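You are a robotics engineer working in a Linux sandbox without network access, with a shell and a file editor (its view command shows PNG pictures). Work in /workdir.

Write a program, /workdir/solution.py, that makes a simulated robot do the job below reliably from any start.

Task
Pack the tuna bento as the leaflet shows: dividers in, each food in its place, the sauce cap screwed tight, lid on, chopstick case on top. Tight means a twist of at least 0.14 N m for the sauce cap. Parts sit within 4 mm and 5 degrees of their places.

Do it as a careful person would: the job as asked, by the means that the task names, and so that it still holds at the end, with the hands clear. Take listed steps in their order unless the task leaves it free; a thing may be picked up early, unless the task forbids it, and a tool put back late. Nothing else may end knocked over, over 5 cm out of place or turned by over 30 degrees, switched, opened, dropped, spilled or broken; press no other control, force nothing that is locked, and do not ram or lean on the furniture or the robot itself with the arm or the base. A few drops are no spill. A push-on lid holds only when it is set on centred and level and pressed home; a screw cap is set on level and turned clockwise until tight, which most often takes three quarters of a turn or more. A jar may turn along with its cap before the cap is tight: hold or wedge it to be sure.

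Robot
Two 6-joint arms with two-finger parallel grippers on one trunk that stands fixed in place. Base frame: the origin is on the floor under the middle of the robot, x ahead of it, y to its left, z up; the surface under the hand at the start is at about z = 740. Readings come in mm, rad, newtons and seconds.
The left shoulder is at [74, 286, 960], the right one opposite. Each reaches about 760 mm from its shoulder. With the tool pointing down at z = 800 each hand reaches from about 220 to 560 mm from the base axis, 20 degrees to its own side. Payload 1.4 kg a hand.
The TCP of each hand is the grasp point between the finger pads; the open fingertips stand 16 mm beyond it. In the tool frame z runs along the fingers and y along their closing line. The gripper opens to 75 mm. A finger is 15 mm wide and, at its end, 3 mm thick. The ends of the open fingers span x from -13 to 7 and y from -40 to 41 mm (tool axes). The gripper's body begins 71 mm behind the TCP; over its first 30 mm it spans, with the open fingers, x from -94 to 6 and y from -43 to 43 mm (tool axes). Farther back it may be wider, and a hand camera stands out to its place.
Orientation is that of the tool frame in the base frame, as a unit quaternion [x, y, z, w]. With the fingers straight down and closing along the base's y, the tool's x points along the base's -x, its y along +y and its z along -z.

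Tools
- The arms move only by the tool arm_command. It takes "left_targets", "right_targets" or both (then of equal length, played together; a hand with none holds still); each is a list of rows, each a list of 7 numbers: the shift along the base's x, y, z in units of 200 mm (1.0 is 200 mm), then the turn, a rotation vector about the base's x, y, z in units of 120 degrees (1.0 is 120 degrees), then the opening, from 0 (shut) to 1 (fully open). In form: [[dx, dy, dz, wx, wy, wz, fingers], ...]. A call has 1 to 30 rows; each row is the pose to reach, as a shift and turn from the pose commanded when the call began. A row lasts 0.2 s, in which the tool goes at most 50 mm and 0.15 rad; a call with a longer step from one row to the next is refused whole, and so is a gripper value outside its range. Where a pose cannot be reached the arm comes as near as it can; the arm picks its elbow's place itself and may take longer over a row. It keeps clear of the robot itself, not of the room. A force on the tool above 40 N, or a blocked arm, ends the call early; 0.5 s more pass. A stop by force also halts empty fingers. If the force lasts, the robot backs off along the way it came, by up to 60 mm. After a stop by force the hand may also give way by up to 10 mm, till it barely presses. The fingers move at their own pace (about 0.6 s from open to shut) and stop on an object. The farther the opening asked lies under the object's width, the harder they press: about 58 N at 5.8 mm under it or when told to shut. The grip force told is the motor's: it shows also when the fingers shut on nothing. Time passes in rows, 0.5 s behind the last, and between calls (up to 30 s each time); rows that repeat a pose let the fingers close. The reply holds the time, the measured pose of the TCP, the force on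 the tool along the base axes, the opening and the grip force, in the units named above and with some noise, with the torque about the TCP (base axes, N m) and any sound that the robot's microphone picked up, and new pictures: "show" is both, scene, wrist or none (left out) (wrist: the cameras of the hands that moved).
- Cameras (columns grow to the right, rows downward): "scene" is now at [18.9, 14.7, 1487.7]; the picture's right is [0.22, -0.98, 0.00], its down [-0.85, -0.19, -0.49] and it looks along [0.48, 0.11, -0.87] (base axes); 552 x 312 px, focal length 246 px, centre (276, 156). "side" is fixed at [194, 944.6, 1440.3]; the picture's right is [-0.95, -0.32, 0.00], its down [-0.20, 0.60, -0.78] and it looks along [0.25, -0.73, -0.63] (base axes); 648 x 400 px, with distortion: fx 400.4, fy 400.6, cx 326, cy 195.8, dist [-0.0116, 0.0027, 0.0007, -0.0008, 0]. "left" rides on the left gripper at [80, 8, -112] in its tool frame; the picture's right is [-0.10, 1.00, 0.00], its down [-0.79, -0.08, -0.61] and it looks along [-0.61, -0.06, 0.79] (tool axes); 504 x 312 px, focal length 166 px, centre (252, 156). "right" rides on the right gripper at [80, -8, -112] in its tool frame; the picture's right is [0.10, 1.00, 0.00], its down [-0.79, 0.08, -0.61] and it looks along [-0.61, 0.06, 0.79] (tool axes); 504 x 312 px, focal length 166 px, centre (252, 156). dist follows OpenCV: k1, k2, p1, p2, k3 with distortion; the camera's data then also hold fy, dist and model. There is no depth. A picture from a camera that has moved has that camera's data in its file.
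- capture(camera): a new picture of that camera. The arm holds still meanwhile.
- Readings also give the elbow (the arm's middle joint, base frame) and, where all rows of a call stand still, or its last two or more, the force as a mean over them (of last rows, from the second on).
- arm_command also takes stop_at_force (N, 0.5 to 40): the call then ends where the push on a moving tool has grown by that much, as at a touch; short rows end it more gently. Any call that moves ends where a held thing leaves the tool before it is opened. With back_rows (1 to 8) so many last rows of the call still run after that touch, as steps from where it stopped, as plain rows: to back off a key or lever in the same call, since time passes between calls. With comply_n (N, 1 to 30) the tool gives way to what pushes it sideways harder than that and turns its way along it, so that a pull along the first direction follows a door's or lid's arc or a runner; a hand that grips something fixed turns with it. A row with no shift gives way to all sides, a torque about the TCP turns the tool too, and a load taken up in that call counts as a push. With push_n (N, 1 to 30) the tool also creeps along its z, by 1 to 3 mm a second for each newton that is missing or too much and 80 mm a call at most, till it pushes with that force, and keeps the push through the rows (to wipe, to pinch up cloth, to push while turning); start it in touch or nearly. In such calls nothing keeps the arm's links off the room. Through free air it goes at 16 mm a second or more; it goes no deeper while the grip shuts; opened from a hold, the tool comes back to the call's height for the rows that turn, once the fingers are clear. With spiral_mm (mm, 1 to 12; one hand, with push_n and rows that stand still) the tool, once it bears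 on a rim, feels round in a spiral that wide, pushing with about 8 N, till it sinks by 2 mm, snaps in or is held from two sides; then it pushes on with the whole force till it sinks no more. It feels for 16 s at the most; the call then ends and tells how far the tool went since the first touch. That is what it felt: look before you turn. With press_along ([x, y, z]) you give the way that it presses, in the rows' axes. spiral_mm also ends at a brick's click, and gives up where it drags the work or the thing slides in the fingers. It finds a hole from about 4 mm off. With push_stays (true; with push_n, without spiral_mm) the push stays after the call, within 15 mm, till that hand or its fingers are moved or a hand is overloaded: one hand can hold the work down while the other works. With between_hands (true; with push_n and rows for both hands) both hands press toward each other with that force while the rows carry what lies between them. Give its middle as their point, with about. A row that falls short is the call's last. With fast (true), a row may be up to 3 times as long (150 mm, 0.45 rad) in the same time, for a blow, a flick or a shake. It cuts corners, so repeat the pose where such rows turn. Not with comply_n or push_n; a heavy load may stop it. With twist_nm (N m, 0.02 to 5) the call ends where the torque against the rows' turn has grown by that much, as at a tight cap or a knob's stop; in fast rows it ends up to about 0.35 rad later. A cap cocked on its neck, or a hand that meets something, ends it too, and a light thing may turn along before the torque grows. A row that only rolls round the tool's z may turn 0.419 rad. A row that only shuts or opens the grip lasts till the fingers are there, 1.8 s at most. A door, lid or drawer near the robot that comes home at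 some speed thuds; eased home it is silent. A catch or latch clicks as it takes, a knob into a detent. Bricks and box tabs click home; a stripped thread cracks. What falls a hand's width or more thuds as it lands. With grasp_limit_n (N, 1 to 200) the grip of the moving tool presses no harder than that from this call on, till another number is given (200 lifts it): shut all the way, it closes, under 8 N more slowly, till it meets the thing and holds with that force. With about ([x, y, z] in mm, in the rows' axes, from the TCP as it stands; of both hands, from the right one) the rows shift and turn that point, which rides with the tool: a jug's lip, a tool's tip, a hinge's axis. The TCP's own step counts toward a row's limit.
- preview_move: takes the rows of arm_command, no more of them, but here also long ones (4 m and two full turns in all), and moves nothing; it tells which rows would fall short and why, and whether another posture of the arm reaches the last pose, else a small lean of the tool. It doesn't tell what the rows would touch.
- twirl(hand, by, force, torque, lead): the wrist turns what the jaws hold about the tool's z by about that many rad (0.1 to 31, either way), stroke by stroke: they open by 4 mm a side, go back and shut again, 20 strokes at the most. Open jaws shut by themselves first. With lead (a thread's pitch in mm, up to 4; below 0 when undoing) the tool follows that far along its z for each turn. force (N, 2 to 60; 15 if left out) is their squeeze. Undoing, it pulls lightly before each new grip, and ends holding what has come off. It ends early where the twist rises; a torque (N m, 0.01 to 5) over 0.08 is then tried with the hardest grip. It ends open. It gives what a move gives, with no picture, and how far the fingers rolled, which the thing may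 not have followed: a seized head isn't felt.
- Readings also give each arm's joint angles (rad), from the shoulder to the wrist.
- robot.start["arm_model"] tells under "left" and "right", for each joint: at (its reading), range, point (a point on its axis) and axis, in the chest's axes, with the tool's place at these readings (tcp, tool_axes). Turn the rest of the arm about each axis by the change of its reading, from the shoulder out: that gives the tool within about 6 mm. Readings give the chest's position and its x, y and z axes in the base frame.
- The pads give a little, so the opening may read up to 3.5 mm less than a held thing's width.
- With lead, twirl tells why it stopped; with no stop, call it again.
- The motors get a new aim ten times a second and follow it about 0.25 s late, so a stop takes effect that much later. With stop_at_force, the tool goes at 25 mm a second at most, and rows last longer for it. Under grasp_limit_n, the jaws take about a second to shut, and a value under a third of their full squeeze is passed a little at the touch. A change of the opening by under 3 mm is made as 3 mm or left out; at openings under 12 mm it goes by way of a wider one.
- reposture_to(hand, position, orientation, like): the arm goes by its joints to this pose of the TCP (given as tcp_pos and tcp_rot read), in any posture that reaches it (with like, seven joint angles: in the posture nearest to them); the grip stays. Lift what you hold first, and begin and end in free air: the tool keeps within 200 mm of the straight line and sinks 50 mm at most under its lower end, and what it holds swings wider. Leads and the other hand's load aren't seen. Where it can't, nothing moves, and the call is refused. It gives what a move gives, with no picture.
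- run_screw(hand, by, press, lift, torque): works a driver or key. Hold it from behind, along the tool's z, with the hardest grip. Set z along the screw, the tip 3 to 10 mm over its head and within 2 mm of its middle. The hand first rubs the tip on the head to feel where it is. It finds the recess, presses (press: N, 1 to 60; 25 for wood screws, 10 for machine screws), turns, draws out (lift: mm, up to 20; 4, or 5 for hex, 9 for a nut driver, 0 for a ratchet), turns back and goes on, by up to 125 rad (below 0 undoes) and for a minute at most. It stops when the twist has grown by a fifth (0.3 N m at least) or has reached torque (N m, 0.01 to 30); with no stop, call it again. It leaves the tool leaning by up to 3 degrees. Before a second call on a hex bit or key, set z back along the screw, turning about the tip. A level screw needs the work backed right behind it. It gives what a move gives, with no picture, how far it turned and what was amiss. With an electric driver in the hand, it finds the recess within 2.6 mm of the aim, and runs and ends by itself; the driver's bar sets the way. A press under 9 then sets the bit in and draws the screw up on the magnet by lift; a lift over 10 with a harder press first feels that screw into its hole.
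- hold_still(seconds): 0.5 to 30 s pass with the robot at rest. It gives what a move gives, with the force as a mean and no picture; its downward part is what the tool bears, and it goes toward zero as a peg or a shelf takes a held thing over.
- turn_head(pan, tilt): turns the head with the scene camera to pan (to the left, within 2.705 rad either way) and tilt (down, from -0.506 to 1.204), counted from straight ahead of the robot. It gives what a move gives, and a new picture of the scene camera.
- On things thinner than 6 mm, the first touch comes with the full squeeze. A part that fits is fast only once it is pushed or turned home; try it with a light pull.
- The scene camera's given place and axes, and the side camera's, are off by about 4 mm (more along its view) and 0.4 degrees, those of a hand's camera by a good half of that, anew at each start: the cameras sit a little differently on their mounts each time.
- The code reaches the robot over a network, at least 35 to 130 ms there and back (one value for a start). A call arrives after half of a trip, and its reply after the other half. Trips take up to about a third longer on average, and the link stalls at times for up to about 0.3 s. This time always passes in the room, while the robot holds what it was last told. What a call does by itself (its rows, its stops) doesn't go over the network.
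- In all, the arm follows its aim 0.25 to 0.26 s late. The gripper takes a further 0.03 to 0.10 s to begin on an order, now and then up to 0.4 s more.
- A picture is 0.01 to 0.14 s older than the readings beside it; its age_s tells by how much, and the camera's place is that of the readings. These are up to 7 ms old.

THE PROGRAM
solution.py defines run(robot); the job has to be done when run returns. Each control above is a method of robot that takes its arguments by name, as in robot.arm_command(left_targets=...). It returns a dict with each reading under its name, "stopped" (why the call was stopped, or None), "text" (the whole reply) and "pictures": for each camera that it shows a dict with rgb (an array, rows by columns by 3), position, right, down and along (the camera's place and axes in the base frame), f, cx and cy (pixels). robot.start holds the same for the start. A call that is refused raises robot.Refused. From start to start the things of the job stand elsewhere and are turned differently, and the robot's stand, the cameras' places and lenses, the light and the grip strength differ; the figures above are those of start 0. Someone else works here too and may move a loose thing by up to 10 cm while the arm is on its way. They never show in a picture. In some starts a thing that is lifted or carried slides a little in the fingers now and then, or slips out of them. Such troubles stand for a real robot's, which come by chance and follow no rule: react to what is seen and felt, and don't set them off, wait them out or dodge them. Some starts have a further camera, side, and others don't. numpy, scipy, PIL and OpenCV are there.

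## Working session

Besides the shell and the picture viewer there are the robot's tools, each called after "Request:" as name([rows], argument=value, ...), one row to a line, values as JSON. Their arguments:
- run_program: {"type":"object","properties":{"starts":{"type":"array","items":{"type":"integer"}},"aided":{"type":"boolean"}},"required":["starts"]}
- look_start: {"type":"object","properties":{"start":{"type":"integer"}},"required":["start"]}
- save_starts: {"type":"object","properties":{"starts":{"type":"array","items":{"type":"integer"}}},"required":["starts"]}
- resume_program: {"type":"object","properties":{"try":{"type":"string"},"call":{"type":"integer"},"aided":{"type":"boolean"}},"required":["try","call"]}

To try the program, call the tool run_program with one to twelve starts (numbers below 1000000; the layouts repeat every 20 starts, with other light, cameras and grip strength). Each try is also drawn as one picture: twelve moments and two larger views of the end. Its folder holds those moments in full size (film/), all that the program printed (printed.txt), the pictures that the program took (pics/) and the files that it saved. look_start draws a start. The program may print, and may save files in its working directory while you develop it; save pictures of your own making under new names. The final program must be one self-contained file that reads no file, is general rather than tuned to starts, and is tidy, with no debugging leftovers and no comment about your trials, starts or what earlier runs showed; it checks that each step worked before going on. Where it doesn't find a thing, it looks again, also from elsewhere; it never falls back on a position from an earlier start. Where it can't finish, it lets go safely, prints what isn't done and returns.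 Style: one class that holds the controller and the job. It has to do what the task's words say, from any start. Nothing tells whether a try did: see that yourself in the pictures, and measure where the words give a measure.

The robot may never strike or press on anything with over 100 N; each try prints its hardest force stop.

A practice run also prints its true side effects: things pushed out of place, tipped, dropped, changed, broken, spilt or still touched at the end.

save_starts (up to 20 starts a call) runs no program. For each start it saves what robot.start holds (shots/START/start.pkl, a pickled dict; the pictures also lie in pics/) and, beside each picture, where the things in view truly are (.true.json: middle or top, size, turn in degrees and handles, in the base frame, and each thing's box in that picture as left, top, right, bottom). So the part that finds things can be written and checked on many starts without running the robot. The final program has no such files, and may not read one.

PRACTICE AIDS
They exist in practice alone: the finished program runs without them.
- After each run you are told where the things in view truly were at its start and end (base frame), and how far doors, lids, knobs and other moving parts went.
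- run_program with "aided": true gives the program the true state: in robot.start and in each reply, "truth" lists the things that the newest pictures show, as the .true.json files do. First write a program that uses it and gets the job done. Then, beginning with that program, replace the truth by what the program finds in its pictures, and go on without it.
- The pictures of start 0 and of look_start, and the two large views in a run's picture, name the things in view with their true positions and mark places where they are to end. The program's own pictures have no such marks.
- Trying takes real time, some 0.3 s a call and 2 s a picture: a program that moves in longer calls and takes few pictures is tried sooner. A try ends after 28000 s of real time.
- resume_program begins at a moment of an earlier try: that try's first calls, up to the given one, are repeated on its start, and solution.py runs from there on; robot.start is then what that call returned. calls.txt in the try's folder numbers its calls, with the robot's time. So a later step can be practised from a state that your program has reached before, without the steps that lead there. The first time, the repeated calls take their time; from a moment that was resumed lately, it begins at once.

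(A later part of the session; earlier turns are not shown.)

```bash
cd /workdir && cat src/27_find.py src/30_plan.py
```

```text
    # ------------------------------------------------------------ finding

    def in_box(self, points):
        if self.box.pose is None or self.box.holder:
            return np.zeros(points.shape[:-1], bool)
        local = (points[..., :2] - self.box.pose[:2, 3]) @ self.box.pose[:2, :2]
        return (abs(local) < self.box.shape.half[:2]).all(-1)

    def box_level(self):
        """The height at which things rest within the box's outline: on its floor, or on its lid."""
        return BOARD_Z + 27.5 + (FLOOR_Z if self.box.shape.lined else LID_Z - 1)

    def beyond_board(self, points):
        """How far these points lie outside the board's edge."""
        local = (points[..., :2] - self.board[:2, 3]) @ self.board[:2, :2]
        return (abs(local) - BOARD_HALF[:2]).max(-1)

    def outward(self, point):
        return unit(self.beyond_board(point + np.eye(3)) - self.beyond_board(point))

    def resting(self, thing, pose, height):
        """The ways in which the thing may rest at about this place and turn: poses, each with its covariance."""
        sideways, yaw = 4 + thing.shape.half.max() / 30, min(0.2, 5 / thing.shape.half.max())
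        at = lambda level: shift(z=level + height - pose[2, 3]) @ pose
        flat = lambda level, up, tilt: (at(level), self.spread(thing, pose, sideways, up, tilt, yaw))
        if self.board is None:
            return [flat(BOARD_Z, 3, 0.025)]
        if thing is not self.box and self.in_box(pose[:3, 3]):
            floor = self.box_level()
            return [flat(floor, 0.5, 0.01), flat(floor + 6, 5, 0.3), flat(floor + 24, 8, 0.3)]
        beyond = self.beyond_board(pose[:3, 3])
        if not thing.shape.small:
            corners = self.beyond_board(carry(pose, corner_points(thing.shape, 50)))
            if corners.max() < 0 or corners.min() > 10:
                return [flat(BOARD_Z if beyond < 0 else TABLE_Z, 0.5, 0.003)]
            return [flat(BOARD_Z - 1 if beyond < 0 else TABLE_Z + 3, 2, 0.025)]
        outward = self.outward(pose[:3, 3])
        reach = (corner_points(thing.shape) @ pose[:3, :3].T @ outward).max()
        ways = [flat(BOARD_Z, 0.7, 0.01)] * bool(beyond < 8) + [flat(TABLE_Z, 0.7, 0.01)] * bool(beyond > reach - 8)
        edge, axis = shift(*(pose[:3, 3] - beyond * outward)[:2], BOARD_Z), np.cross([0, 0, 1], outward)
        for spans in ((1.25, 1.12), (1.65, 1.4)) * bool(-2 < beyond < reach + 16):
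            leaning, steeper = (edge @ twist(np.r_[0, 0, 0, np.arcsin(min(10 / (span * reach), 0.8)) * axis])
                                @ shift(*(span - 1) * reach * outward - pose[:3, 3] + [0, 0, height]) @ pose
                                for span in spans)
            step = untwist(inv(leaning) @ steeper)
            ways.append((leaning, self.spread(thing, leaning, 3.5, 1, 0.02, yaw) + np.outer(step, step)))
        return ways

    def variants(self, thing, pose, count):
        """The ways in which the thing may rest at about this pose, on any of its sides, lying in so many directions."""
        place, ways = shift(*pose[:2, 3]) @ turn(2, np.arctan2(-pose[0, 1], pose[1, 1])), []
        for way, (rest, height) in enumerate(resting_turns(thing.kind, thing.tumbled)):
            if not way or thing.tumbled or self.beyond_board(pose[:3, 3]) > 0:
                directions = 1 if abs(rest[2, 2]) > 0.5 else 2 if thing.shape.period else count
                for yaw in np.arange(directions) * 2 * np.pi / directions:
                    ways += self.resting(thing, place @ turn(2, yaw) @ rest, height)[:2 if way else None]
        return ways

    def rated(self, sights, thing, pose, cov):
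        """The best pose near this one, with how much the views that show it best speak for it."""
        def clarity(view, to_camera, _):
            points = carry(to_camera @ pose, thing.shape.points[::8])
            return np.mean(look_up(view, project(view, points))[1] * (points[:, 2] > 30))**3 / norm(points.mean(0))

        fits, weights = [], np.array([clarity(*sight) for sight in sights])
        for k in np.argsort(-weights)[:min(3, (weights > 0.3 * weights.max()).sum())]:
            view, to_camera, blocks = sights[k]
            seen, area, share = search(view, thing.shape, to_camera @ pose, cov, blocks, self.rng)
            fits.append((weights[k], area, share, outline_share(view, thing.shape, seen, blocks), inv(to_camera) @ seen))
        if not fits:
            return SimpleNamespace(outline=0)
        weights, *figures, poses = (np.array(column) for column in zip(*fits))
        area, share, outline = np.average(figures, 1, weights)
        pose = poses[np.argmax(weights * figures[2] * figures[1])]
        return SimpleNamespace(kind=thing.kind, pose=pose, cov=cov, share=share, outline=outline,
                               merit=area * share * outline * (0.8 if tilt_of(pose) > 1 else 1))

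    def candidates(self, views, thing, region, count):
        """Where in the region (least x and y, greatest x and y) a thing of this kind may be, the likeliest first."""
        sights, found = [], []
        ground = np.stack(np.meshgrid(np.arange(*region[::2], CELL), np.arange(*region[1::2], CELL), BOARD_Z,
                                      indexing='ij'), -1)[:, :, 0]
        if thing.shape.small:
            ground[..., 2] += (TABLE_Z - BOARD_Z) * (self.beyond_board(ground) / 20).clip(0, 1)
        ground[self.in_box(ground), 2] = self.box_level()
        for view in views:
            camera = self.camera(view)
            into, half = blocks = self.blocks(camera, [thing])
            mask = (half[:, :2].min(1) < 50) | (not thing.shape.small)
            into, half = into[mask], half[mask]
            if self.leaflet:
                into, half = np.r_[into, [inv(self.leaflet[0]) @ camera]], np.r_[half, [self.leaflet[1]]]
            sights.append((covered(view, (into, half)), inv(camera), blocks))
        for way, (rest, height) in enumerate(resting_turns(thing.kind, thing.tumbled)):
            top = ground + [0, 0, 2 * height - 4 if thing.shape.small else height]
            for match in matches(sights, thing.shape, rest, top, count):
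                if not way or thing.tumbled or self.beyond_board(match[:3, 3]) > 0:
                    found += [self.rated(sights, thing, *each) for each in self.variants(thing, match, 2)]
        found = [each for each in found if each.outline > 0.3 and each.share * each.outline > 0.06]
        return sorted(found, key=lambda each: -each.merit)

    def identify(self, views, things, region):
        """Gives these things the free places that suit them best in the views; returns those that got none."""
        missing, found = list(things), []
        for thing in missing:
            if thing.pose is not None:
                rolled = bool(thing.kind in NARROW and tilt_of(self.where(thing)) > 1)
                thing.heading, thing.ambiguous = self.where(thing)[:3, 2 * rolled], thing.ambiguous or rolled
            thing.ambiguous = thing.ambiguous or thing.tumbled and thing.kind in NARROW
            thing.pose, thing.holder, thing.seated = None, None, False
        for kind in sorted({thing.kind for thing in missing}):
            alike = [thing for thing in missing if thing.kind == kind]
            found += self.candidates(views, alike[0], region, len(alike) + 3)
        for each in sorted(found, key=lambda each: -each.merit):
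            thing = next((thing for thing in missing if thing.kind == each.kind), None)
            if thing is not None:
                core = carry(each.pose, corner_points(thing.shape) * 0.5)
                if distances(core, self.solids(room=False)).min() > 0:
                    inside = thing is not self.box and self.in_box(each.pose[:3, 3])
                    flip = turn(2, thing.shape.period * (each.pose[:3, 0] @ thing.heading < 0))
                    axes = np.kron(np.eye(2), flip[:3, :3])
                    self.assume(thing, each.pose @ flip, axes.T @ each.cov @ axes, 'box' if inside else None)
                    self.noted(thing, each, found)
                    missing = [other for other in missing if other is not thing]
        return missing

    def noted(self, thing, each, found):
        pass

    def look_over(self, hand, points, heights, count):
        """Pictures that show these points from near by and from several sides."""
        self.use(hand)
        arm, views = self.arms[hand], []
        tools, shows = self.outlooks(hand, points, heights)
        eyes = (tools @ CAMERA_MOUNT[hand])[:, :3, 3]
        rays, q = points - eyes[:, None], self.joints_for(hand, tools)
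        worth = shows * np.minimum(160 / norm(rays, axis=2), 1) * (-4 * unit(rays)[..., 2] - 2.5).clip(0, 1)
        rays = unit(rays)
        for _ in range(3 * count):
            gain = lambda some: worth[some].sum(1) * (1 - 0.08 * abs(q[some] - arm.q).max(1))
            best = np.argsort(-gain(np.arange(len(q))))[:40]
            if len(views) == count or not worth[best].any():
                break
            blocks = self.blocks(without=[thing for thing in self.things if thing.shape.small])
            clear = self.clearance(tools[best], self.bulk(hand, 75)) > arm.margin
            worth[best] *= clear[:, None] * ~np.array([hidden(eye, points, blocks) for eye in eyes[best]])
            best = best[np.argmax(gain(best))]
            if worth[best].any() and self.travel(hand, q[best], 75):
                views.append(self.picture(hand))
                self.take_bearings(views[-1])
                worth *= np.where(worth[best] > 0, 0.6 * (1 - (rays * rays[best]).sum(2).clip(0)**6), 1)
            worth[best] = 0
        return views

    def take_bearings(self, view):
        """Whatever large things the view shows keep the arm's errors known."""
        for thing in self.known():
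            near = norm((self.where(thing) - self.camera(view))[:3, 3]) < (650 if thing is self.box else 330)
            if near and not (thing.shape.small or thing.doubtful or thing.holder) and self.shown(view, thing) > 0.5:
                self.observe(view, thing)

    def nearer_hand(self, point):
        return 'left' if point[1] > 0 else 'right'

    def look_for(self, thing, point, radius, count):
        """Looks for the thing within this radius of the point."""
        extent, low = (radius, 800) if thing.shape.small else (radius + 100, 890)
        spots = np.c_[tuple(grid(*(np.linspace(-0.7, 0.7, 4) * extent + point[k] for k in (0, 1)), [BOARD_Z + 25]))]
        views = self.look_over(self.nearer_hand(point), spots, (low, low + 60 + radius / 2), count)
        if not views or self.identify(views, [thing], np.r_[point[:2] - radius, point[:2] + radius]):
            return False
        ways = self.variants(thing, self.where(thing), 12)
        thing.doubtful, self.examined = not self.choose(views, thing, ways), thing
        return not thing.doubtful

    def table_views(self, count):
        """Pictures of the whole working area, and that area's bounds."""
        x, y = self.board[:2, 3]
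        region = np.array([x - 210, y - 560, x + 230, y + 680])
        spots = np.c_[tuple(grid(np.arange(*region[::2], 55), np.arange(*region[1::2], 55), [BOARD_Z + 15]))]
        sides = {'left': spots[:, 1] > y - 60, 'right': spots[:, 1] < y}
        return [view for hand in SIDE for view in self.look_over(hand, spots[sides[hand]], (900, 1010), count)], region

    def locate(self, thing, far=True):
        """Makes sure where a doubtful thing is: from near by, then round about, then all over the table."""
        if thing.holder in SIDE or thing.pose is not None and not thing.doubtful:
            return
        if far and self.held('left') is not None and not self.held('left').shape.small:
            self.unload('left')
        if thing.pose is not None:
            point = self.where(thing)[:3, 3]
            if thing.shape.small and self.look_for(thing, point, 30, 2):
                return
            if not self.look_for(thing, point, 140, 3):
                thing.pose = None
            elif not thing.shape.small:
                return
        for _ in range(2):
            if thing.pose is None and far:
                views, region = self.table_views(5)
                self.identify(views, [thing], region)
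            if thing.pose is not None and self.look_for(thing, self.where(thing)[:3, 3], 30, 2):
                return
            thing.pose, thing.tumbled = None, True
        raise RuntimeError(f'the {thing.kind} is not to be found')

    def survey(self):
        """Finds the box and the dividers' rack from the head, learns the arms' errors there, then finds the rest."""
        for hand in SIDE:
            self.park(hand)
        rack = SimpleNamespace(kind='rack', shape=SHAPES['rack'], tumbled=False)
        for pan, tilt in ((0.1, 1.05), (0.4, 0.95), (-0.2, 0.95), (0.1, 0.8)):
            views = [self.view_of('scene', self.robot.turn_head(pan=pan, tilt=tilt)['pictures']['scene'])]
            if not self.identify(views, [self.box], (200, -400, 800, 600)):
                racks = self.candidates(views, rack, (200, -400, 800, 600), 4)
                if racks:
                    break
        else:
            raise RuntimeError('the box and the dividers are not to be found')
        slot = shift(*racks[0].pose[:2, 3], BOARD_Z + 17) @ turn(2, wrap(yaw_of(racks[0].pose) + np.pi / 2, np.pi))
        self.set_room(slot @ shift(38))
        pose = slot @ shift(38) @ turn(2, np.pi / 2)
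        self.assume(self.dividers[0], pose, self.spread(self.dividers[0], pose, 9, 0.5, 0.004, 0.02))
        self.assume(self.box, *self.resting(self.box, self.box.pose, 27.5)[0])
        self.loosen(self.box, 3)
        for hand in SIDE:
            self.calibrate(hand)
            self.set_room(self.dividers[0].pose @ turn(2, -np.pi / 2))
            for divider, y in zip(self.dividers[1:], (38, 76)):
                pose = self.dividers[0].pose @ shift(y=y)
                self.assume(divider, pose, self.spread(divider, pose, 3, 0.5, 0.004, 0.015))
        views, region = self.table_views(5)
        self.identify(views, [self.lid, self.case], region)
        self.identify(views, [thing for thing in self.things if thing.shape.small], region)
        for thing in self.known([self.box] + self.dividers):
            thing.doubtful = self.beyond_board(thing.pose[:3, 3]) > -14
            across = thing.pose[:3, 0] @ self.outward(thing.pose[:3, 3])
            if thing.kind == 'rice ball' and thing.doubtful and abs(across) > 0.45:
                self.assume(thing, *self.resting(thing, levelled(thing.shape, thing.pose)[0] @ turn(2, np.pi * (across < 0)), 14.5)[0])
                thing.ambiguous = True

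    # ------------------------------------------------------------ keeping clear

    def solids(self, without=(), floor=True, room=True):
        solids = self.fixtures + self.floors * floor if room else []
        for thing in self.known(without):
            if thing.holder not in SIDE:
                pose, shape = self.where(thing), thing.shape
                corner = 0 if shape.period else shape.half[0]
                solids += [(pose @ shift(*middle), half, corner) for middle, half in [*shape.boxes, *shape.panes]]
        return solids

    def clearance(self, tools, balls, without=(), floor=True):
        return (distances(carry(tools, balls[:, :3]), self.solids(without, floor)) - balls[:, 3]).min(-1)

    def held(self, hand):
        return next((thing for thing in self.things if thing.holder == hand), None)

    def bulk(self, hand, opening):
        """Balls for the hand with what it holds."""
        thing, balls = self.held(hand), hand_points(opening, 8)
        if thing is None:
            balls = np.r_[balls, hand_points(opening / 3, 12)[:-len(BODY_POINTS)]]
        else:
            load = carry(thing.pose, corner_points(thing.shape))
            balls = np.r_[balls, np.c_[load, np.full(len(load), 12 * (thing is self.box))]]
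        return balls

    def rough_joints(self, hand, tools):
        errors = self.arms[hand].errors
        return inverse(hand, tools) - errors[:6] - errors[6:12] * [0, 10, 5, 1, 0, 0]

    def awkwardness(self, hand, tools):
        """How near these poses are to the ends of the arm's reach; infinite beyond them.  A stretched arm shakes."""
        q = self.rough_joints(hand, tools)
        margin = joint_margin(q)
        stretch = np.interp(q[..., 2], [0.52, 0.68, 0.9], [8, 0.6, 0])
        return np.where(margin > 0.07, (0.3 - margin).clip(0) * 4 + stretch, np.inf)

    def route(self, hand, goal, balls, margin):
        """Joint angles to pass on the way to these, so that the hand keeps clear; None if there are none."""
        arm = self.arms[hand]
        ends = np.array([arm.goal, goal])
        tools = true_tool(hand, ends, 0, arm.errors)
        room = np.minimum(self.clearance(tools, balls), margin)
        inward = unit([60, 300 * SIDE[hand]] - tools[:, :2, 3])
        ways = [ends]
        for rise, pull in sorted(zip(*grid([0, 20, 45, 75, 110, 160, 220], [0, 40, 100, 170])), key=sum):
            raised = shift(*(pull * inward).T, tools[:, 2, 3].max() + rise - tools[:, 2, 3]) @ tools
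            above = np.clip(self.joints_for(hand, raised), JOINT_LOW + 0.05, JOINT_HIGH - 0.05)
            ways.append(np.r_[ends[:1], above, ends[1:]])
        for way in ways:
            path = np.vstack([np.linspace(a, b, int((abs(b - a) * JOINT_LEVER).sum() / 15) + 2)
                              for a, b in zip(way, way[1:])])
            gone = np.r_[0, np.cumsum(norm(np.diff(path, axis=0) * JOINT_LEVER, axis=1))]
            needed = np.minimum(np.minimum(room[0] + 0.15 * gone, room[1] + 0.15 * (gone[-1] - gone)), margin) - 2
            if (self.clearance(true_tool(hand, path, 0, arm.errors), balls) > needed).all():
                return way[1:]
        return None

    def travel(self, hand, goal, opening=None):
        """Takes the arm to these joint angles through free air."""
        arm = self.arms[hand]
        for _ in range(3):
            if arm.command is None:
                self.regain_command(hand)
            width = arm.width if self.held(hand) else max(arm.width, opening or 0)
            way = self.route(hand, goal, self.bulk(hand, width), arm.margin)
            if way is None:
                return False
            pace, opening = (0.6, None) if self.held(hand) else (1.0, opening)
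            if self.follow(hand, self.sweep(hand, way, pace), opening):
                return True
        return False

    def slide(self, hand, tool, speed=60, rest=2, **options):
        """Moves the tool straight to this pose, at about so many mm a second."""
        arm = self.arms[hand]
        if arm.command is None:
            self.regain_command(hand)
        path = self.joints_for(hand, straight(true_tool(hand, arm.goal, arm.slack, arm.errors), tool, speed / 5))
        if joint_margin(path[-1]) < -0.01:
            return None
        return self.follow(hand, np.clip(path, JOINT_LOW, JOINT_HIGH), rest=rest, **options)

    def park(self, hand):
        if abs(self.arms[hand].q - PARKED[hand]).max() > 0.1:
            self.travel(hand, PARKED[hand], 75)

    def use(self, hand):
        """Gets the other arm out of this one's way."""
        for other in SIDE:
            if other != hand:
                self.park(other)

    # ------------------------------------------------------------ choosing views

    def outlooks(self, hand, points, heights, count=9000):
        """Random poses in reach near these points, and which points each one's camera sees beside the fingers."""
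        draw = lambda low, high: self.rng.uniform(low, high, count)
        x, y, _ = points[self.rng.integers(len(points), size=count)].T
        reach = heights[1] - BOARD_Z
        tools = (shift(x + draw(-reach - 60, reach / 2), y + draw(-reach - 60, reach + 60), draw(*heights))
                 @ turn(2, draw(-np.pi, np.pi)) @ turn(0, draw(-0.4, 0.4)) @ turn(1, draw(-0.7, 0.5)) @ FLIP)
        tools = tools[self.awkwardness(hand, tools) < 1]
        return tools, in_sight(hand, tools, points)

    def calibrate(self, hand, count=7):
        """Learns the arm's errors from views of the box's rim in postures that differ much.

        If the views disagree, an early one has misled the filter, and it begins anew.
        """
        self.use(hand)
        arm, visited, misses, start = self.arms[hand], [self.arms[hand].q], 0, self.snapshot()
        for _ in range(4 * count):
            if misses > 1 and len(visited) < 6:
                self.restore(*start)
                visited, misses, arm.margin = visited[:1], 0, 45
            rim = carry(self.box.pose, corner_points(self.box.shape, 60))
            tools, shows = self.outlooks(hand, rim[rim[:, 2] > self.box.pose[2, 3]], (850, 1000), 14000)
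            best = np.argsort(-shows.mean(1), kind='stable')[:150]
            best = best[self.clearance(tools[best], self.bulk(hand, 75)) > arm.margin]
            share = shows[best].mean(1)
            q = self.joints_for(hand, tools[best[share >= min(0.75, 0.9 * share.max(initial=0))]])
            novelty = norm((q[:, None] - np.array(visited)) * [2, 1.5, 1.5, 2, 2, 0.6], axis=2).min(1)
            goal = q[np.argmax(novelty - 0.2 * abs(q - arm.q).max(1))]
            if self.travel(hand, goal, 75):
                view = self.picture(hand)
                misses += 1
                if self.observe(view, self.box):
                    visited, misses = visited + [goal], misses - 1
                    arm.margin = max(15, 45 - 8 * (len(visited) - 1))
                    if len(visited) > 4 and self.shown(view, self.dividers[0]) > 0.7:
                        self.observe(view, self.dividers[0])
            if len(visited) > count:
                return
        raise RuntimeError(f'the {hand} hand does not see the box where it is expected')
```

```bash
cd /workdir && cat src/10_shapes.py src/15_vision.py
```

```text
# ---------------------------------------------------------------- shapes

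# Colour of each material as brightness, red over green and green over blue (see colour_features, times 100):
# means, spreads and the three correlations.
COLOURS = {
    'board': (0, 3.4, 7.6, 16, 0.7, 0.9, -0.4, -0.3, 0.6),
    'table': (-24, 8.3, 10.1, 18, 1.3, 1.2, -0.6, -0.35, 0.7),
    'floor': (-115, 17, 9, 25, 4, 2, -0.3, -0.2, 0.8),
    'grey': (-45, 0, 0.5, 35, 1.3, 2, -0.2, -0.2, 0.6),
    'red': (-77, 52, 4, 28, 7, 1.2, -0.65, 0, 0.26),
    'black': (-130, 1.5, 6, 40, 2, 4, 0, -0.5, 0.4),
    'brown': (-115, 10, 6, 30, 4.5, 3, -0.7, -0.4, 0.3),
    'flesh': (-45, 28, -0.7, 22, 7, 1.3, -0.85, 0.4, -0.5),
    'fat': (15, 6, 3.3, 20, 1.8, 1.3, -0.5, -0.3, 0),
    'crust': (-75, 10, 11, 30, 2.8, 2.8, -0.7, -0.8, 0.7),
    'yellow': (-3, 5.5, 21, 26, 2.4, 3.5, -0.78, -0.2, 0.5),
    'white': (15, 0, 2, 22, 0.9, 1.5, -0.37, -0.59, -0.1),
    'green': (-41, -9.7, 19, 30, 4.6, 7, 0.3, -0.41, -0.9),
    'pink': (-10, 11, 0.7, 28, 2.1, 1.5, -0.57, -0.31, -0.16),
}
# Glossy materials mirror what is around them, and so may look like any of several others.
GLOSSY = {'lacquer': ('red', 'flesh', 'pink'), 'lacquer side': ('red', 'flesh', 'brown', 'floor', 'crust'),
          'black lacquer': ('black', 'grey'), 'rice': ('white', 'grey'),
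          'glazed flesh': ('flesh', 'pink'), 'glazed fat': ('fat', 'white'),
          'seared': ('crust', 'brown', 'floor'), 'dark gloss': ('brown', 'floor'), 'glare': ('black', 'grey', 'white')}
MATERIALS = list(COLOURS) + list(GLOSSY) + ['sauce', 'mirror', 'lining', 'ridge']


def solid(rings, place=np.eye(4), traced=None, posts=slice(None)):
    """Faces and edges of a stack of rounded rectangles.

    A ring is (half x, half y, corner radius, z, material up to the next ring).  traced names the rings
    whose edges are to be looked for, and posts the bands between them whose upright edges are; all, if left out.
    """
    angle = (np.arange(4)[:, None] + np.linspace(0, 1, 7)).ravel() * np.pi / 2
    corner = np.repeat([[1, 1], [-1, 1], [-1, -1], [1, -1]], 7, 0)
    rim = np.c_[np.cos(angle), np.sin(angle)]
    nodes = np.array([carry(place, np.c_[corner * [x - r, y - r] + r * rim, np.full(28, z)])
                      for x, y, r, z, _ in rings])
    after = np.roll(nodes, -1, 1)
    faces = np.stack([nodes[:-1], after[:-1], after[1:], nodes[1:]], 2).reshape(-1, 4, 3)
    index = np.arange(len(faces)).reshape(-1, 28)
    area = norm(np.cross(faces[:, 2] - faces[:, 0], faces[:, 3] - faces[:, 1]), axis=1) / 2
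    pairs = [(nodes[k, j], after[k, j], index[k - 1, j], index[k, j])
             for k in traced or range(1, len(rings) - 1) for j in range(28)]
    for k, band in list(enumerate(index))[posts]:
        wide = [j for j in range(28) if area[band[j]] > 1e-6]
        pairs += [(nodes[k, j], nodes[k + 1, j], band[before], band[j]) for before, j in zip(np.roll(wide, 1), wide)]
    pairs = [pair for pair in pairs if area[list(pair[2:])].min() > 1e-6]
    return SimpleNamespace(faces=faces, area=area, ends=np.array([pair[:2] for pair in pairs]).reshape(-1, 2, 3),
                           sides=np.array([pair[2:] for pair in pairs], int).reshape(-1, 2),
                           material=np.repeat([MATERIALS.index(ring[4]) for ring in rings[:-1]], 28))


def block(x, y, r, z, material, place=np.eye(4), bevel=0.0):
    """A block of one material about its middle, by its half sizes."""
    wall = [(x, y, r, -z, material), (x, y, r, z - bevel, material)]
    top = [(x - bevel, y - bevel, max(r - bevel, 0), z, material)] if bevel else []
    return solid([(0, 0, 0, -z, material)] + wall + top + [(0, 0, 0, z, material)], place)


def disc(*profile, **edges):
    return solid([(r, r, r, z, material) for r, z, material in profile], **edges)


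def shape(solids, half, period, boxes=None, count=360, lined=False, panes=(), sharp=False, brim=None):
    """A thing's looks and bulk.  period is the turn about z after which it looks the same (0: any turn);
    boxes, as (middle, half sizes), stand for it where it hides or blocks something; panes block but don't hide.
    Behind the edges of a lined shape lies its own lining; those of a sharp one show mostly by contrast.
    brim is the height of the outline that it shows from above, if that isn't its top."""
    start = np.cumsum([0] + [len(part.faces) for part in solids])
    faces, area, material = (np.concatenate([getattr(part, key) for part in solids])
                             for key in ('faces', 'area', 'material'))
    normal = unit(np.cross(faces[:, 2] - faces[:, 0], faces[:, 3] - faces[:, 1]))
    pick = np.searchsorted(np.cumsum(area), (np.arange(count) + 0.5) / count * area.sum())
    u, v = (np.arange(count) * np.array([[0.7549], [0.5698]]) % 1)[..., None]
    a, b, c, d = np.moveaxis(faces[pick], 1, 0)
    near, far = norm(b - a, axis=1, keepdims=True), norm(c - d, axis=1, keepdims=True)
    v = v * (near + far) / (near + np.sqrt(near**2 + v * (far**2 - near**2)) + 1e-9)
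    return SimpleNamespace(
        half=np.array(half, float), period=period, lined=lined, small=max(half) < 50, sharp=sharp or max(half) < 50,
        boxes=np.array(boxes or [((0, 0, 0), half)], float), panes=np.array(panes, float), brim=brim or half[2],
        normal=normal, middle=faces.mean(1), material=material, ends=np.concatenate([part.ends for part in solids]),
        sides=np.concatenate([part.sides + first for part, first in zip(solids, start)]),
        points=(1 - v) * (a + u * (b - a)) + v * (d + u * (c - d)), face=pick, patch=area.sum() / count)


def frame_boxes(x, y, wall, low, high):
    z, half = (low + high) / 2, (high - low) / 2
    return ([((0, side * (y - wall / 2), z), (x, wall / 2, half)) for side in (-1, 1)]
            + [((side * (x - wall / 2), 0, z), (wall / 2, y, half)) for side in (-1, 1)])


def cup(material):
    return shape([disc((0, -13, material), (16.3, -13, material), (17.5, 13, material), (0, 13, material))],
                 (17.5, 17.5, 13), 0)


def divider(x, y=0, top='lacquer'):
    return solid([(0, 0, 0, -17, top), (x, 2.5, 0, -17, 'lacquer side'), (x, 2.5, 0, 17, top), (0, 0, 0, 17, top)],
                 shift(y=y), traced=[2])


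def open_box(*dividers):
    """The box, with the tops of the dividers (half x, half y, x) that stand in it."""
    rings = [(123.5, 88, 3, -27.5, 'black'), (123.5, 88, 3, 27.5, 'black'), (118.9, 83.5, 0, 27.5, 'red'),
             (118.9, 83.5, 0, -17.5, 'lining'), (0, 0, 0, -17.5, 'lining')]
    ridges = [solid([(x, y, 0, 16, 'lining'), (x, y, 0, 16.5, 'ridge'), (0, 0, 0, 16.5, 'ridge')], shift(at), posts=slice(0))
              for x, y, at in dividers]
    return shape([solid(rings, traced=[2], posts=slice(0))] + ridges, (123.5, 88, 27.5), np.pi,
                 frame_boxes(123.5, 88, 4, -27.5, 27.5) + [((0, 0, -22.5), (123.5, 88, 5))], 900, True)


def lid(z=0.0):
    """The lid alone or, at its height z over the box's middle, the closed box."""
    rings = [(118.6, 83.1, 0, -11), (118.6, 83.1, 0, -5), (123.5, 88, 0, -5), (123.5, 88, 0, -1), (113.7, 78.2, 0, -1)]
    frame = solid([ring + ('black lacquer',) for ring in rings], shift(z=z), traced=[2, 3], posts=slice(0))
    rails = [((0, y, z + 5), (44.5, 1.8, 6)) for y in (-14.7, 14.7)]
    return shape([frame] + [block(x, y, 0, up, 'black lacquer', shift(*middle)) for middle, (x, y, up) in rails],
                 (123.5, 88, 27.5 if z else 11), np.pi, frame_boxes(123.5, 88, 10, -27.5 if z else -8, z - 1) + rails, 900,
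                 panes=[((0, 0, z - 6), (118, 83, 5))], sharp=True)


def rice_ball():
    end = [(0, 0, 0, 24), (7, 6, 5, 24), (12, 11, 8, 22), (14.7, 13.7, 9.5, 18), (15.5, 14.5, 10, 12),
           (14.8, 13.8, 10, 5)]
    rings = [(x, y, r, -z) for x, y, r, z in end] + end[::-1]
    return shape([solid([ring + ('black' if k == 5 else 'rice',) for k, ring in enumerate(rings)],
                        turn(0, np.pi / 2))], (15.5, 24, 14.5), np.pi, brim=4)


FLOOR_Z, LID_Z = -17.5, 32.5
SHAPES = {
    'box': open_box(),
    'divided box': open_box((117.5, 2.5, 0), (2.5, 82, -40.2), (2.5, 82, 40.2)),
    'lid': lid(),
    'closed box': lid(LID_Z),
    'long divider': shape([divider(117.5)], (117.5, 2.5, 17), np.pi),
    'short divider': shape([divider(82)], (82, 2.5, 17), np.pi),
    'rack': shape([divider(x, y, 'lacquer side') for x, y in ((117.5, 38), (82, 0), (82, -38))], (117.5, 40, 17),
                  2 * np.pi, count=900),
    'tuna': shape([solid([(0, 0, 0, -8, 'seared'), (11, 22, 2, -8, 'seared'), (11, 22, 2, 8, 'glazed fat'),
                          (7.5, 18.5, 0.5, 8, 'glazed flesh'), (0, 0, 0, 8, 'glazed flesh')])], (11, 22, 8), np.pi),
    'omelette': shape([block(13, 21, 5, 11, 'yellow', bevel=1.5)], (13, 21, 11), np.pi),
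    'rice ball': rice_ball(),
    'roll': shape([disc((0, -12, 'black'), (16, -12, 'black'), (16, 12, 'white'), (5.5, 12, 'green'), (0, 12, 'green'))],
                  (16, 16, 12), 0),
    'bean cup': cup('green'),
    'ginger cup': cup('pink'),
    'pot': shape([disc((0, -14.5, 'mirror'), (17.8, -14.5, 'mirror'), (17.8, 5, 'mirror'), (15.8, 14.5, 'mirror'),
                       posts=slice(2)),
                  disc((15.8, 8, 'mirror'), (15.8, 14.5, 'sauce'), (0, 14.5, 'sauce'))], (18, 18, 14.5), 0),
    'closed pot': shape([disc((0, -16.8, 'mirror'), (17.8, -16.8, 'mirror'), (17.8, 7.2, 'yellow'), (19.4, 7.2, 'yellow'),
                              (19.4, 16.8, 'yellow'), (0, 16.8, 'yellow'), traced=[1, 3, 4])], (19.4, 19.4, 16.8), 0),
    'cap': shape([block(19.4, 19.4, 19.4, 4.8, 'yellow')], (19.4, 19.4, 4.8), 0),
    'case': shape([block(100, 11, 2, 9, 'lacquer', bevel=1.5)], (100, 11, 9), np.pi, sharp=True),
}


# ---------------------------------------------------------------- pictures

LEVELS = 44
CELL = 3.0
OPPONENT = np.array([[0.7, -0.7, 0], [0.4, 0.4, -0.8], [0.23, 0.23, 0.23]], np.float32)


def colour_features(rgb):
    total = rgb.sum(-1) + 30
    return 100 * np.stack([np.log(total / 480), (rgb[..., 0] - rgb[..., 1]) / total,
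                           (rgb[..., 1] - rgb[..., 2]) / total], -1)


def colour_table():
    """For each material and colour bin: from 1 (looks like it) to -1 (looks like something else)."""
    level = (np.arange(LEVELS) + 0.5)**2 * 400 / LEVELS**2
    features = colour_features(np.c_[tuple(grid(level, level, level))])
    fits = []
    for values in COLOURS.values():
        mean, spread, (ya, yb, ab) = np.reshape(values, (3, 3))
        cov = np.outer(spread, spread) * [[1, ya, yb], [ya, 1, ab], [yb, ab, 1]] + np.diag([0, 0.4, 0.4])
        away = features - mean
        fits.append(-4 * np.log1p((away @ inv(cov) * away).sum(1) / 5) - np.log(np.linalg.det(cov)) / 2)
    fits = np.array(fits)
    rivals = [np.delete(fits, k, 0).max(0).clip(-13) for k in range(len(fits))]
    table = np.clip((fits - rivals + 1.2) / 2.5, -1, 1).astype(np.float32)
    glossy = [table[[MATERIALS.index(name) for name in names]].max(0) for names in GLOSSY.values()]
    red, dark, glare = glossy[0], glossy[-2], np.minimum(glossy[-1], 0.1)
    return np.r_[table, glossy, [np.maximum(dark, glare), 0.6 * dark.clip(0), *[np.maximum(red, glare)] * 2]]


LIKENESS = colour_table()


def board_balance(pixels):
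    """Gains that give the board its usual hue, from pixels most of which show it; None if they are too few."""
    pixels = pixels[(pixels[:, 1] > 50) & (pixels[:, 0] < 252)] + 1.0
    hue = pixels / pixels[:, 1:2] / [1.105, 1, 0.765]
    hue = hue[(abs(hue[:, 0] - 1) < 0.2) & (abs(hue[:, 2] - 1) < 0.25)]
    if len(hue) < 150:
        return None
    return 1 / np.median(hue[hue[:, 0] < np.quantile(hue[:, 0], 0.25) + 0.04], 0)


def make_view(picture):
    pose = shift(*picture['position'])
    pose[:3, :3] = Rotation.from_matrix(np.c_[picture['right'], picture['down'], picture['along']]).as_matrix()
    return SimpleNamespace(pose=pose, hand=None, f=picture['f'], centre=np.array([picture['cx'], picture['cy']]) - 0.5,
                           bins=picture['rgb'].reshape(-1, 3), free=np.ones(picture['rgb'].shape[:2], np.uint8))


def develop(view, rgb, gains):
    """Evens out light and colour cast, and sorts the pixels into colour bins."""
    rgb = rgb.astype(np.float32) * (gains * 105 / rgb.mean()).astype(np.float32)
    level = np.minimum(np.sqrt(cv2.GaussianBlur(rgb, (0, 0), 0.5) / 400) * LEVELS, LEVELS - 1).astype(np.int32)
    view.bins = level.reshape(-1, 3) @ np.array([LEVELS**2, LEVELS, 1], np.int32)
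    view.colour = cv2.GaussianBlur(rgb @ OPPONENT.T, (0, 0), 0.6)


def project(view, points):
    """Pixels of points given in the camera's frame."""
    return points[..., :2] / np.maximum(points[..., 2:], 1) * view.f + view.centre


def look_up(view, pixels):
    """Colour bins at these pixels, and whether the pixels show the room rather than the hand."""
    rows, columns = view.free.shape
    u, v = np.moveaxis((pixels + 0.5).astype(np.int32), -1, 0)
    inside = (u > 0) & (u < columns - 1) & (v > 0) & (v < rows - 1)
    index = np.where(inside, v * columns + u, 0)
    return view.bins[index], inside & (view.free.ravel()[index] > 0)


def mask_hand(view, opening):
    """Marks the pixels that the view's own fingers and gripper cover."""
    to_camera = inv(CAMERA_MOUNT[view.hand])
    parts = [finger[(finger[:, 2] <= top) & (finger[:, 2] >= top - 30)]
             for finger in finger_points(opening, 6) for top in (16, -2, -26, -44)]
    for part in parts + [np.c_[tuple(grid([-94, 8], [-48, 48], [-69, -101]))]]:
        hull = cv2.convexHull(project(view, carry(to_camera, part)).round().astype(np.int32))
        cv2.fillConvexPoly(view.free, hull, 0)
        cv2.polylines(view.free, [hull], True, 0, 7)


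def hidden(eye, points, blocks):
    """Which points lie behind one of the blocks, which are (inverse poses, half sizes)."""
    into, half = blocks
    if not len(half):
        return np.zeros(len(points), bool)
    start = carry(into, eye[None])
    ray = carry(into, points) - start + 1e-9
    enter, leave = (-np.sign(ray) * half[:, None] - start) / ray, (np.sign(ray) * half[:, None] - start) / ray
    enter, leave = enter.max(-1), leave.min(-1)
    return ((enter < leave) & (enter > 0) & (enter < 1 - 2.5 / norm(ray, axis=-1))).any(0)


def behind_wall(shape, pose, points):
    """Which of a lined shape's points its own walls hide."""
    walls = shape.boxes[:None if shape.lined else 0]
    return hidden(inv(pose)[:3, 3], points, (shift(*-walls[:, 0].T), walls[:, 1] - 1))


def agreement(view, shape, poses, blocks):
    """How many pixels speak for each pose less those against it, and how many pixels the shape covers in view.

    poses and blocks are in the camera's frame; what is hidden is judged at the first pose.
    """
    points = carry(poses[0], shape.points)
    keep = (shape.normal[shape.face] @ poses[0, :3, :3].T * unit(points)).sum(1) < 0.45
    keep[keep] = ~hidden(np.zeros(3), points[keep], blocks)
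    keep &= ~behind_wall(shape, poses[0], shape.points)
    poses, face = poses.astype(np.float32), shape.face[keep]
    points = carry(poses, shape.points[keep].astype(np.float32))
    normals = shape.normal[face].astype(np.float32) @ np.swapaxes(poses[:, :3, :3], 1, 2)
    bins, seen = look_up(view, project(view, points))
    cover = np.maximum(-np.einsum('pnk,pnk->pn', normals, points), 0) / np.maximum(points[..., 2], 30)**3
    cover = cover * (seen & (points[..., 2] > 30)) * shape.patch * view.f**2
    return (cover * LIKENESS[shape.material[face], bins]).sum(1), cover.sum(1)


def search(view, shape, pose, cov, blocks, rng, rounds=5, count=160):
    """The pose near this one (camera frame; cov in the shape's own) that the colours speak for most.

    Returns the pose, the agreeing area in square mm and the share of the visible area that agrees.
    """
    def rate(steps):
        return np.array(agreement(view, shape, pose @ twist(steps), blocks)) * (max(pose[2, 3], 30) / view.f)**2

    size = 4 * np.prod(np.sort(shape.half)[1:])
    root = np.linalg.cholesky(cov + 1e-10 * np.eye(6))
    mean, spread = np.zeros(6), 1.3 * np.eye(6)
    for _ in range(rounds):
        draws = np.vstack([mean, mean + rng.standard_normal((count, 6)) @ spread.T])
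        merit = 40 * rate(draws @ root.T)[0] / size - (draws**2).sum(1) / 2
        best = draws[np.argsort(-merit)[:count // 10]]
        mean = np.average(best, 0, np.linspace(1, 0.1, len(best)))
        spread = np.linalg.cholesky(np.cov(best.T) + 0.1 * spread @ spread.T)
    area, cover = rate((root @ mean)[None])[:, 0]
    return pose @ twist(root @ mean), area, area / max(cover, 0.15 * size)


def edge_points(view, shape, pose, blocks):
    """Points along the edges that show at this pose, their normals in the picture, and the faces on either side."""
    facing = ((inv(pose)[:3, 3] - shape.middle) * shape.normal).sum(1) > 0
    sides = np.where(facing[shape.sides[:, :1]], shape.sides, shape.sides[:, ::-1])
    crease = facing[sides[:, 1]] | shape.lined
    shows = facing[sides[:, 0]] & (~crease | (np.diff(shape.material[sides])[:, 0] != 0))
    length = np.cumsum(norm(shape.ends[:, 1] - shape.ends[:, 0], axis=1) * shows)
    count = int(np.clip(length[-1] / 2, 2, 240))
    along = (np.arange(count) + 0.5) / count * length[-1]
    edge = np.searchsorted(length, along)
    tangent = unit(shape.ends[edge, 1] - shape.ends[edge, 0])
    points = shape.ends[edge, 1] - tangent * (length[edge] - along)[:, None]
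    seen = carry(pose, points)
    pixels = project(view, seen)
    normal = unit(project(view, carry(pose, points + tangent)) - pixels)[:, ::-1] * [1, -1]
    inward = project(view, carry(pose, points + unit(shape.middle[sides[edge, 0]] - points))) - pixels
    normal *= -np.sign((inward * normal).sum(1, keepdims=True))
    keep = look_up(view, pixels)[1] & (seen[:, 2] > 30) & ~hidden(np.zeros(3), seen, blocks)
    keep &= ~behind_wall(shape, pose, points)
    return points[keep], pixels[keep], normal[keep], shape.material[sides[edge[keep]]], crease[edge[keep]]


def find_edges(view, shape, pixels, normal, materials, crease, reach, sharp=False):
    """Offset of the picture's edge along each normal, and its weight.

    The materials' likeness tells roughly where the edge is; the steepest change of colour tells exactly.
    With sharp, any strong change of colour counts too: shade and mirroring disguise the materials.
    A ridge is lighter than what lies beside it, and a lining begins where the picture turns red.
    """
    steps = np.arange(-reach - 3, reach + 3.01, 0.5)
    line = (pixels[:, None] + normal[:, None] * steps[:, None]).astype(np.float32)
    bins, seen = look_up(view, line)
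    colour = cv2.remap(view.colour, line[..., 0], line[..., 1], cv2.INTER_CUBIC, borderMode=cv2.BORDER_REPLICATE)
    belongs = np.where(crease[:, None], (LIKENESS[materials[:, :1], bins] - LIKENESS[materials[:, 1:], bins]) / 2,
                       LIKENESS[np.unique(shape.material)[:, None, None], bins].max(0))
    drop = sum(belongs[:, 6 - k:len(steps) - 6 - k] - belongs[:, 6 + k:len(steps) - 6 + k] for k in (1, 2, 3, 4)) / 8
    if sharp:
        contrast = norm(colour[:, 3:-9] - colour[:, 9:-3], axis=2) / (colour[:, 6:-6, 2] + 15)
        drop = np.maximum(drop, 0.3 * drop) + 0.7 * np.tanh(contrast / 0.4)
    ridge = (materials == MATERIALS.index('ridge')) @ [1, -1]
    light = np.log(colour[..., 2].clip(0) + 15) * ridge[:, None]
    drop = np.where(ridge[:, None], np.tanh((light[:, 3:-9] - light[:, 9:-3]) / 0.3), drop)
    rows = np.arange(len(pixels))[:, None]
    rough = (drop * (1 - 0.3 * (steps[6:-6] / reach)**2)).argmax(1)[:, None] + 6
    near = colour[rows, rough + np.arange(-6, 7)]
    change = near[:, 2:5].sum(1) - near[:, 8:11].sum(1)
    if shape.lined:
        change = np.where(ridge[:, None], ridge[:, None] * [0, 0.5, 1], [-1, 0, 0])
    profile = (near * unit(change)[:, None]).sum(-1)
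    slope = profile[:, :-4] - profile[:, 4:]
    peak = slope[:, 1:-1].argmax(1)[:, None] + 1
    before, top, after = slope[rows, peak + [-1, 0, 1]].T
    offset = steps[rough + peak - 4][:, 0] + (before - after) / 4 / np.minimum(before - 2 * top + after, -1e-3)
    good = (top > 4) & (top >= np.maximum(before, after)) & seen[rows, rough + [-3, 3]].all(1)
    good &= drop[rows, rough - 6][:, 0] > 0.25
    return np.where(good, offset, 0), good / (0.3 + abs(ridge) + 5 / np.maximum(top, 1))**2


def fit_edges(view, shape, pose, cov, blocks, reaches=(4, 3, 2, 2)):
    """Fits the shape's edges, starting from a pose (camera frame) that is known within cov.

    Returns the pose that the edges alone ask for, its information matrix and the share of edge points found.
    A seventh unknown takes up how much blur widens the outline.
    """
    prior = np.zeros((7, 7))
    prior[:6, :6], prior[6, 6] = inv(cov + 1e-8 * np.eye(6)), 1 / 0.45**2
    state = np.zeros(7)
    for reach in reaches:
        now = pose @ twist(state[:6])
        points, pixels, normal, materials, crease = edge_points(view, shape, now, blocks)
        if len(points) < 12:
            return pose, np.zeros((6, 6)), 0.0
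        offset, weight = find_edges(view, shape, pixels, normal, materials, crease, reach, shape.sharp)
        seen = carry(now, points)
        pull = np.c_[normal, -(normal * seen[:, :2]).sum(1) / seen[:, 2]] * view.f / seen[:, 2:] @ now[:3, :3]
        slopes = np.c_[pull, np.cross(points, pull), ~crease | shape.lined]
        wanted = offset + slopes[:, :6] @ state[:6]
        for _ in range(4):
            miss = wanted - slopes @ state
            weighted = slopes.T * weight * min(1, 60 / len(points)) / (1 + (miss / (0.25 * reach))**2)
            info, force = weighted @ slopes, weighted @ wanted
            state = np.linalg.solve(info + prior, force)
    hits, across = (weight > 0) & (abs(wanted - slopes @ state) < 0.9), abs(pull[:, 0]) > abs(pull[:, 1])
    share = min([hits.mean()] + [1.4 * hits[some].mean() for some in (across, ~across) if shape.lined and some.sum() > 25])
    blur = info[:6, 6] / (info[6, 6] + prior[6, 6])
    info, force = info[:6, :6] - np.outer(blur, info[6, :6]), force[:6] - blur * force[6]
    return pose @ twist(np.linalg.solve(info + 1e-3 * prior[:6, :6], force + 1e-3 * prior[:6, :6] @ state[:6])), \
        info, share


def centre_on(view, shape, pose):
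    """Centres the outline of a thing's top on the bright patch that a view from straight above shows there.

    Shade makes the patch smaller than the top, so all sides may lie inward by the same unknown amount.
    Returns the pose (camera frame) and the contrast at the outline.
    """
    x, y, _ = shape.half
    side, sign, along = grid(np.arange(4) * np.pi / 2, [-1, 1], np.linspace(0.3, 0.68, 6) * bool(shape.period))
    angle = side if shape.period else np.arange(48) * np.pi / 24
    normal = np.c_[np.cos(angle), np.sin(angle)]
    points = (normal + (sign * along)[:, None] * normal[:, ::-1]) * [x, y]
    levers = np.c_[normal, points[:, 0] * normal[:, 1] - points[:, 1] * normal[:, 0], -np.ones(48)]
    steps, green = np.arange(-14, 12, 0.25), view.colour @ inv(OPPONENT)[1]
    lines = np.dstack([points[:, None] + normal[:, None] * steps[:, None], np.full((48, len(steps)), shape.brim)])
    for span in (6, 1.5):
        pixels = project(view, carry(pose, lines)).astype(np.float32)
        light = cv2.remap(green, pixels[..., 0], pixels[..., 1], cv2.INTER_CUBIC, borderMode=cv2.BORDER_REPLICATE)
        fall = np.tanh((np.roll(light, 4, 1) - np.roll(light, -4, 1)) / (1.2 * np.quantile(light[:, 40:56], 0.85) + 20))
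        shifts = np.linspace(-span, span, 13)
        moves = np.c_[tuple(grid(shifts, shifts, shifts[::2] / 40 * bool(shape.period), np.arange(-0.5, 2.6, 0.5)))]
        scores = fall[np.arange(48), np.rint((moves @ levers.T - steps[0]) * 4).astype(int).clip(0, len(steps) - 1)].mean(1)
        dx, dy, yaw, _ = np.average(moves, 0, np.exp((scores - scores.max()) / 0.012))
        pose = pose @ shift(dx, dy) @ turn(2, yaw)
    return pose, scores.max()
```

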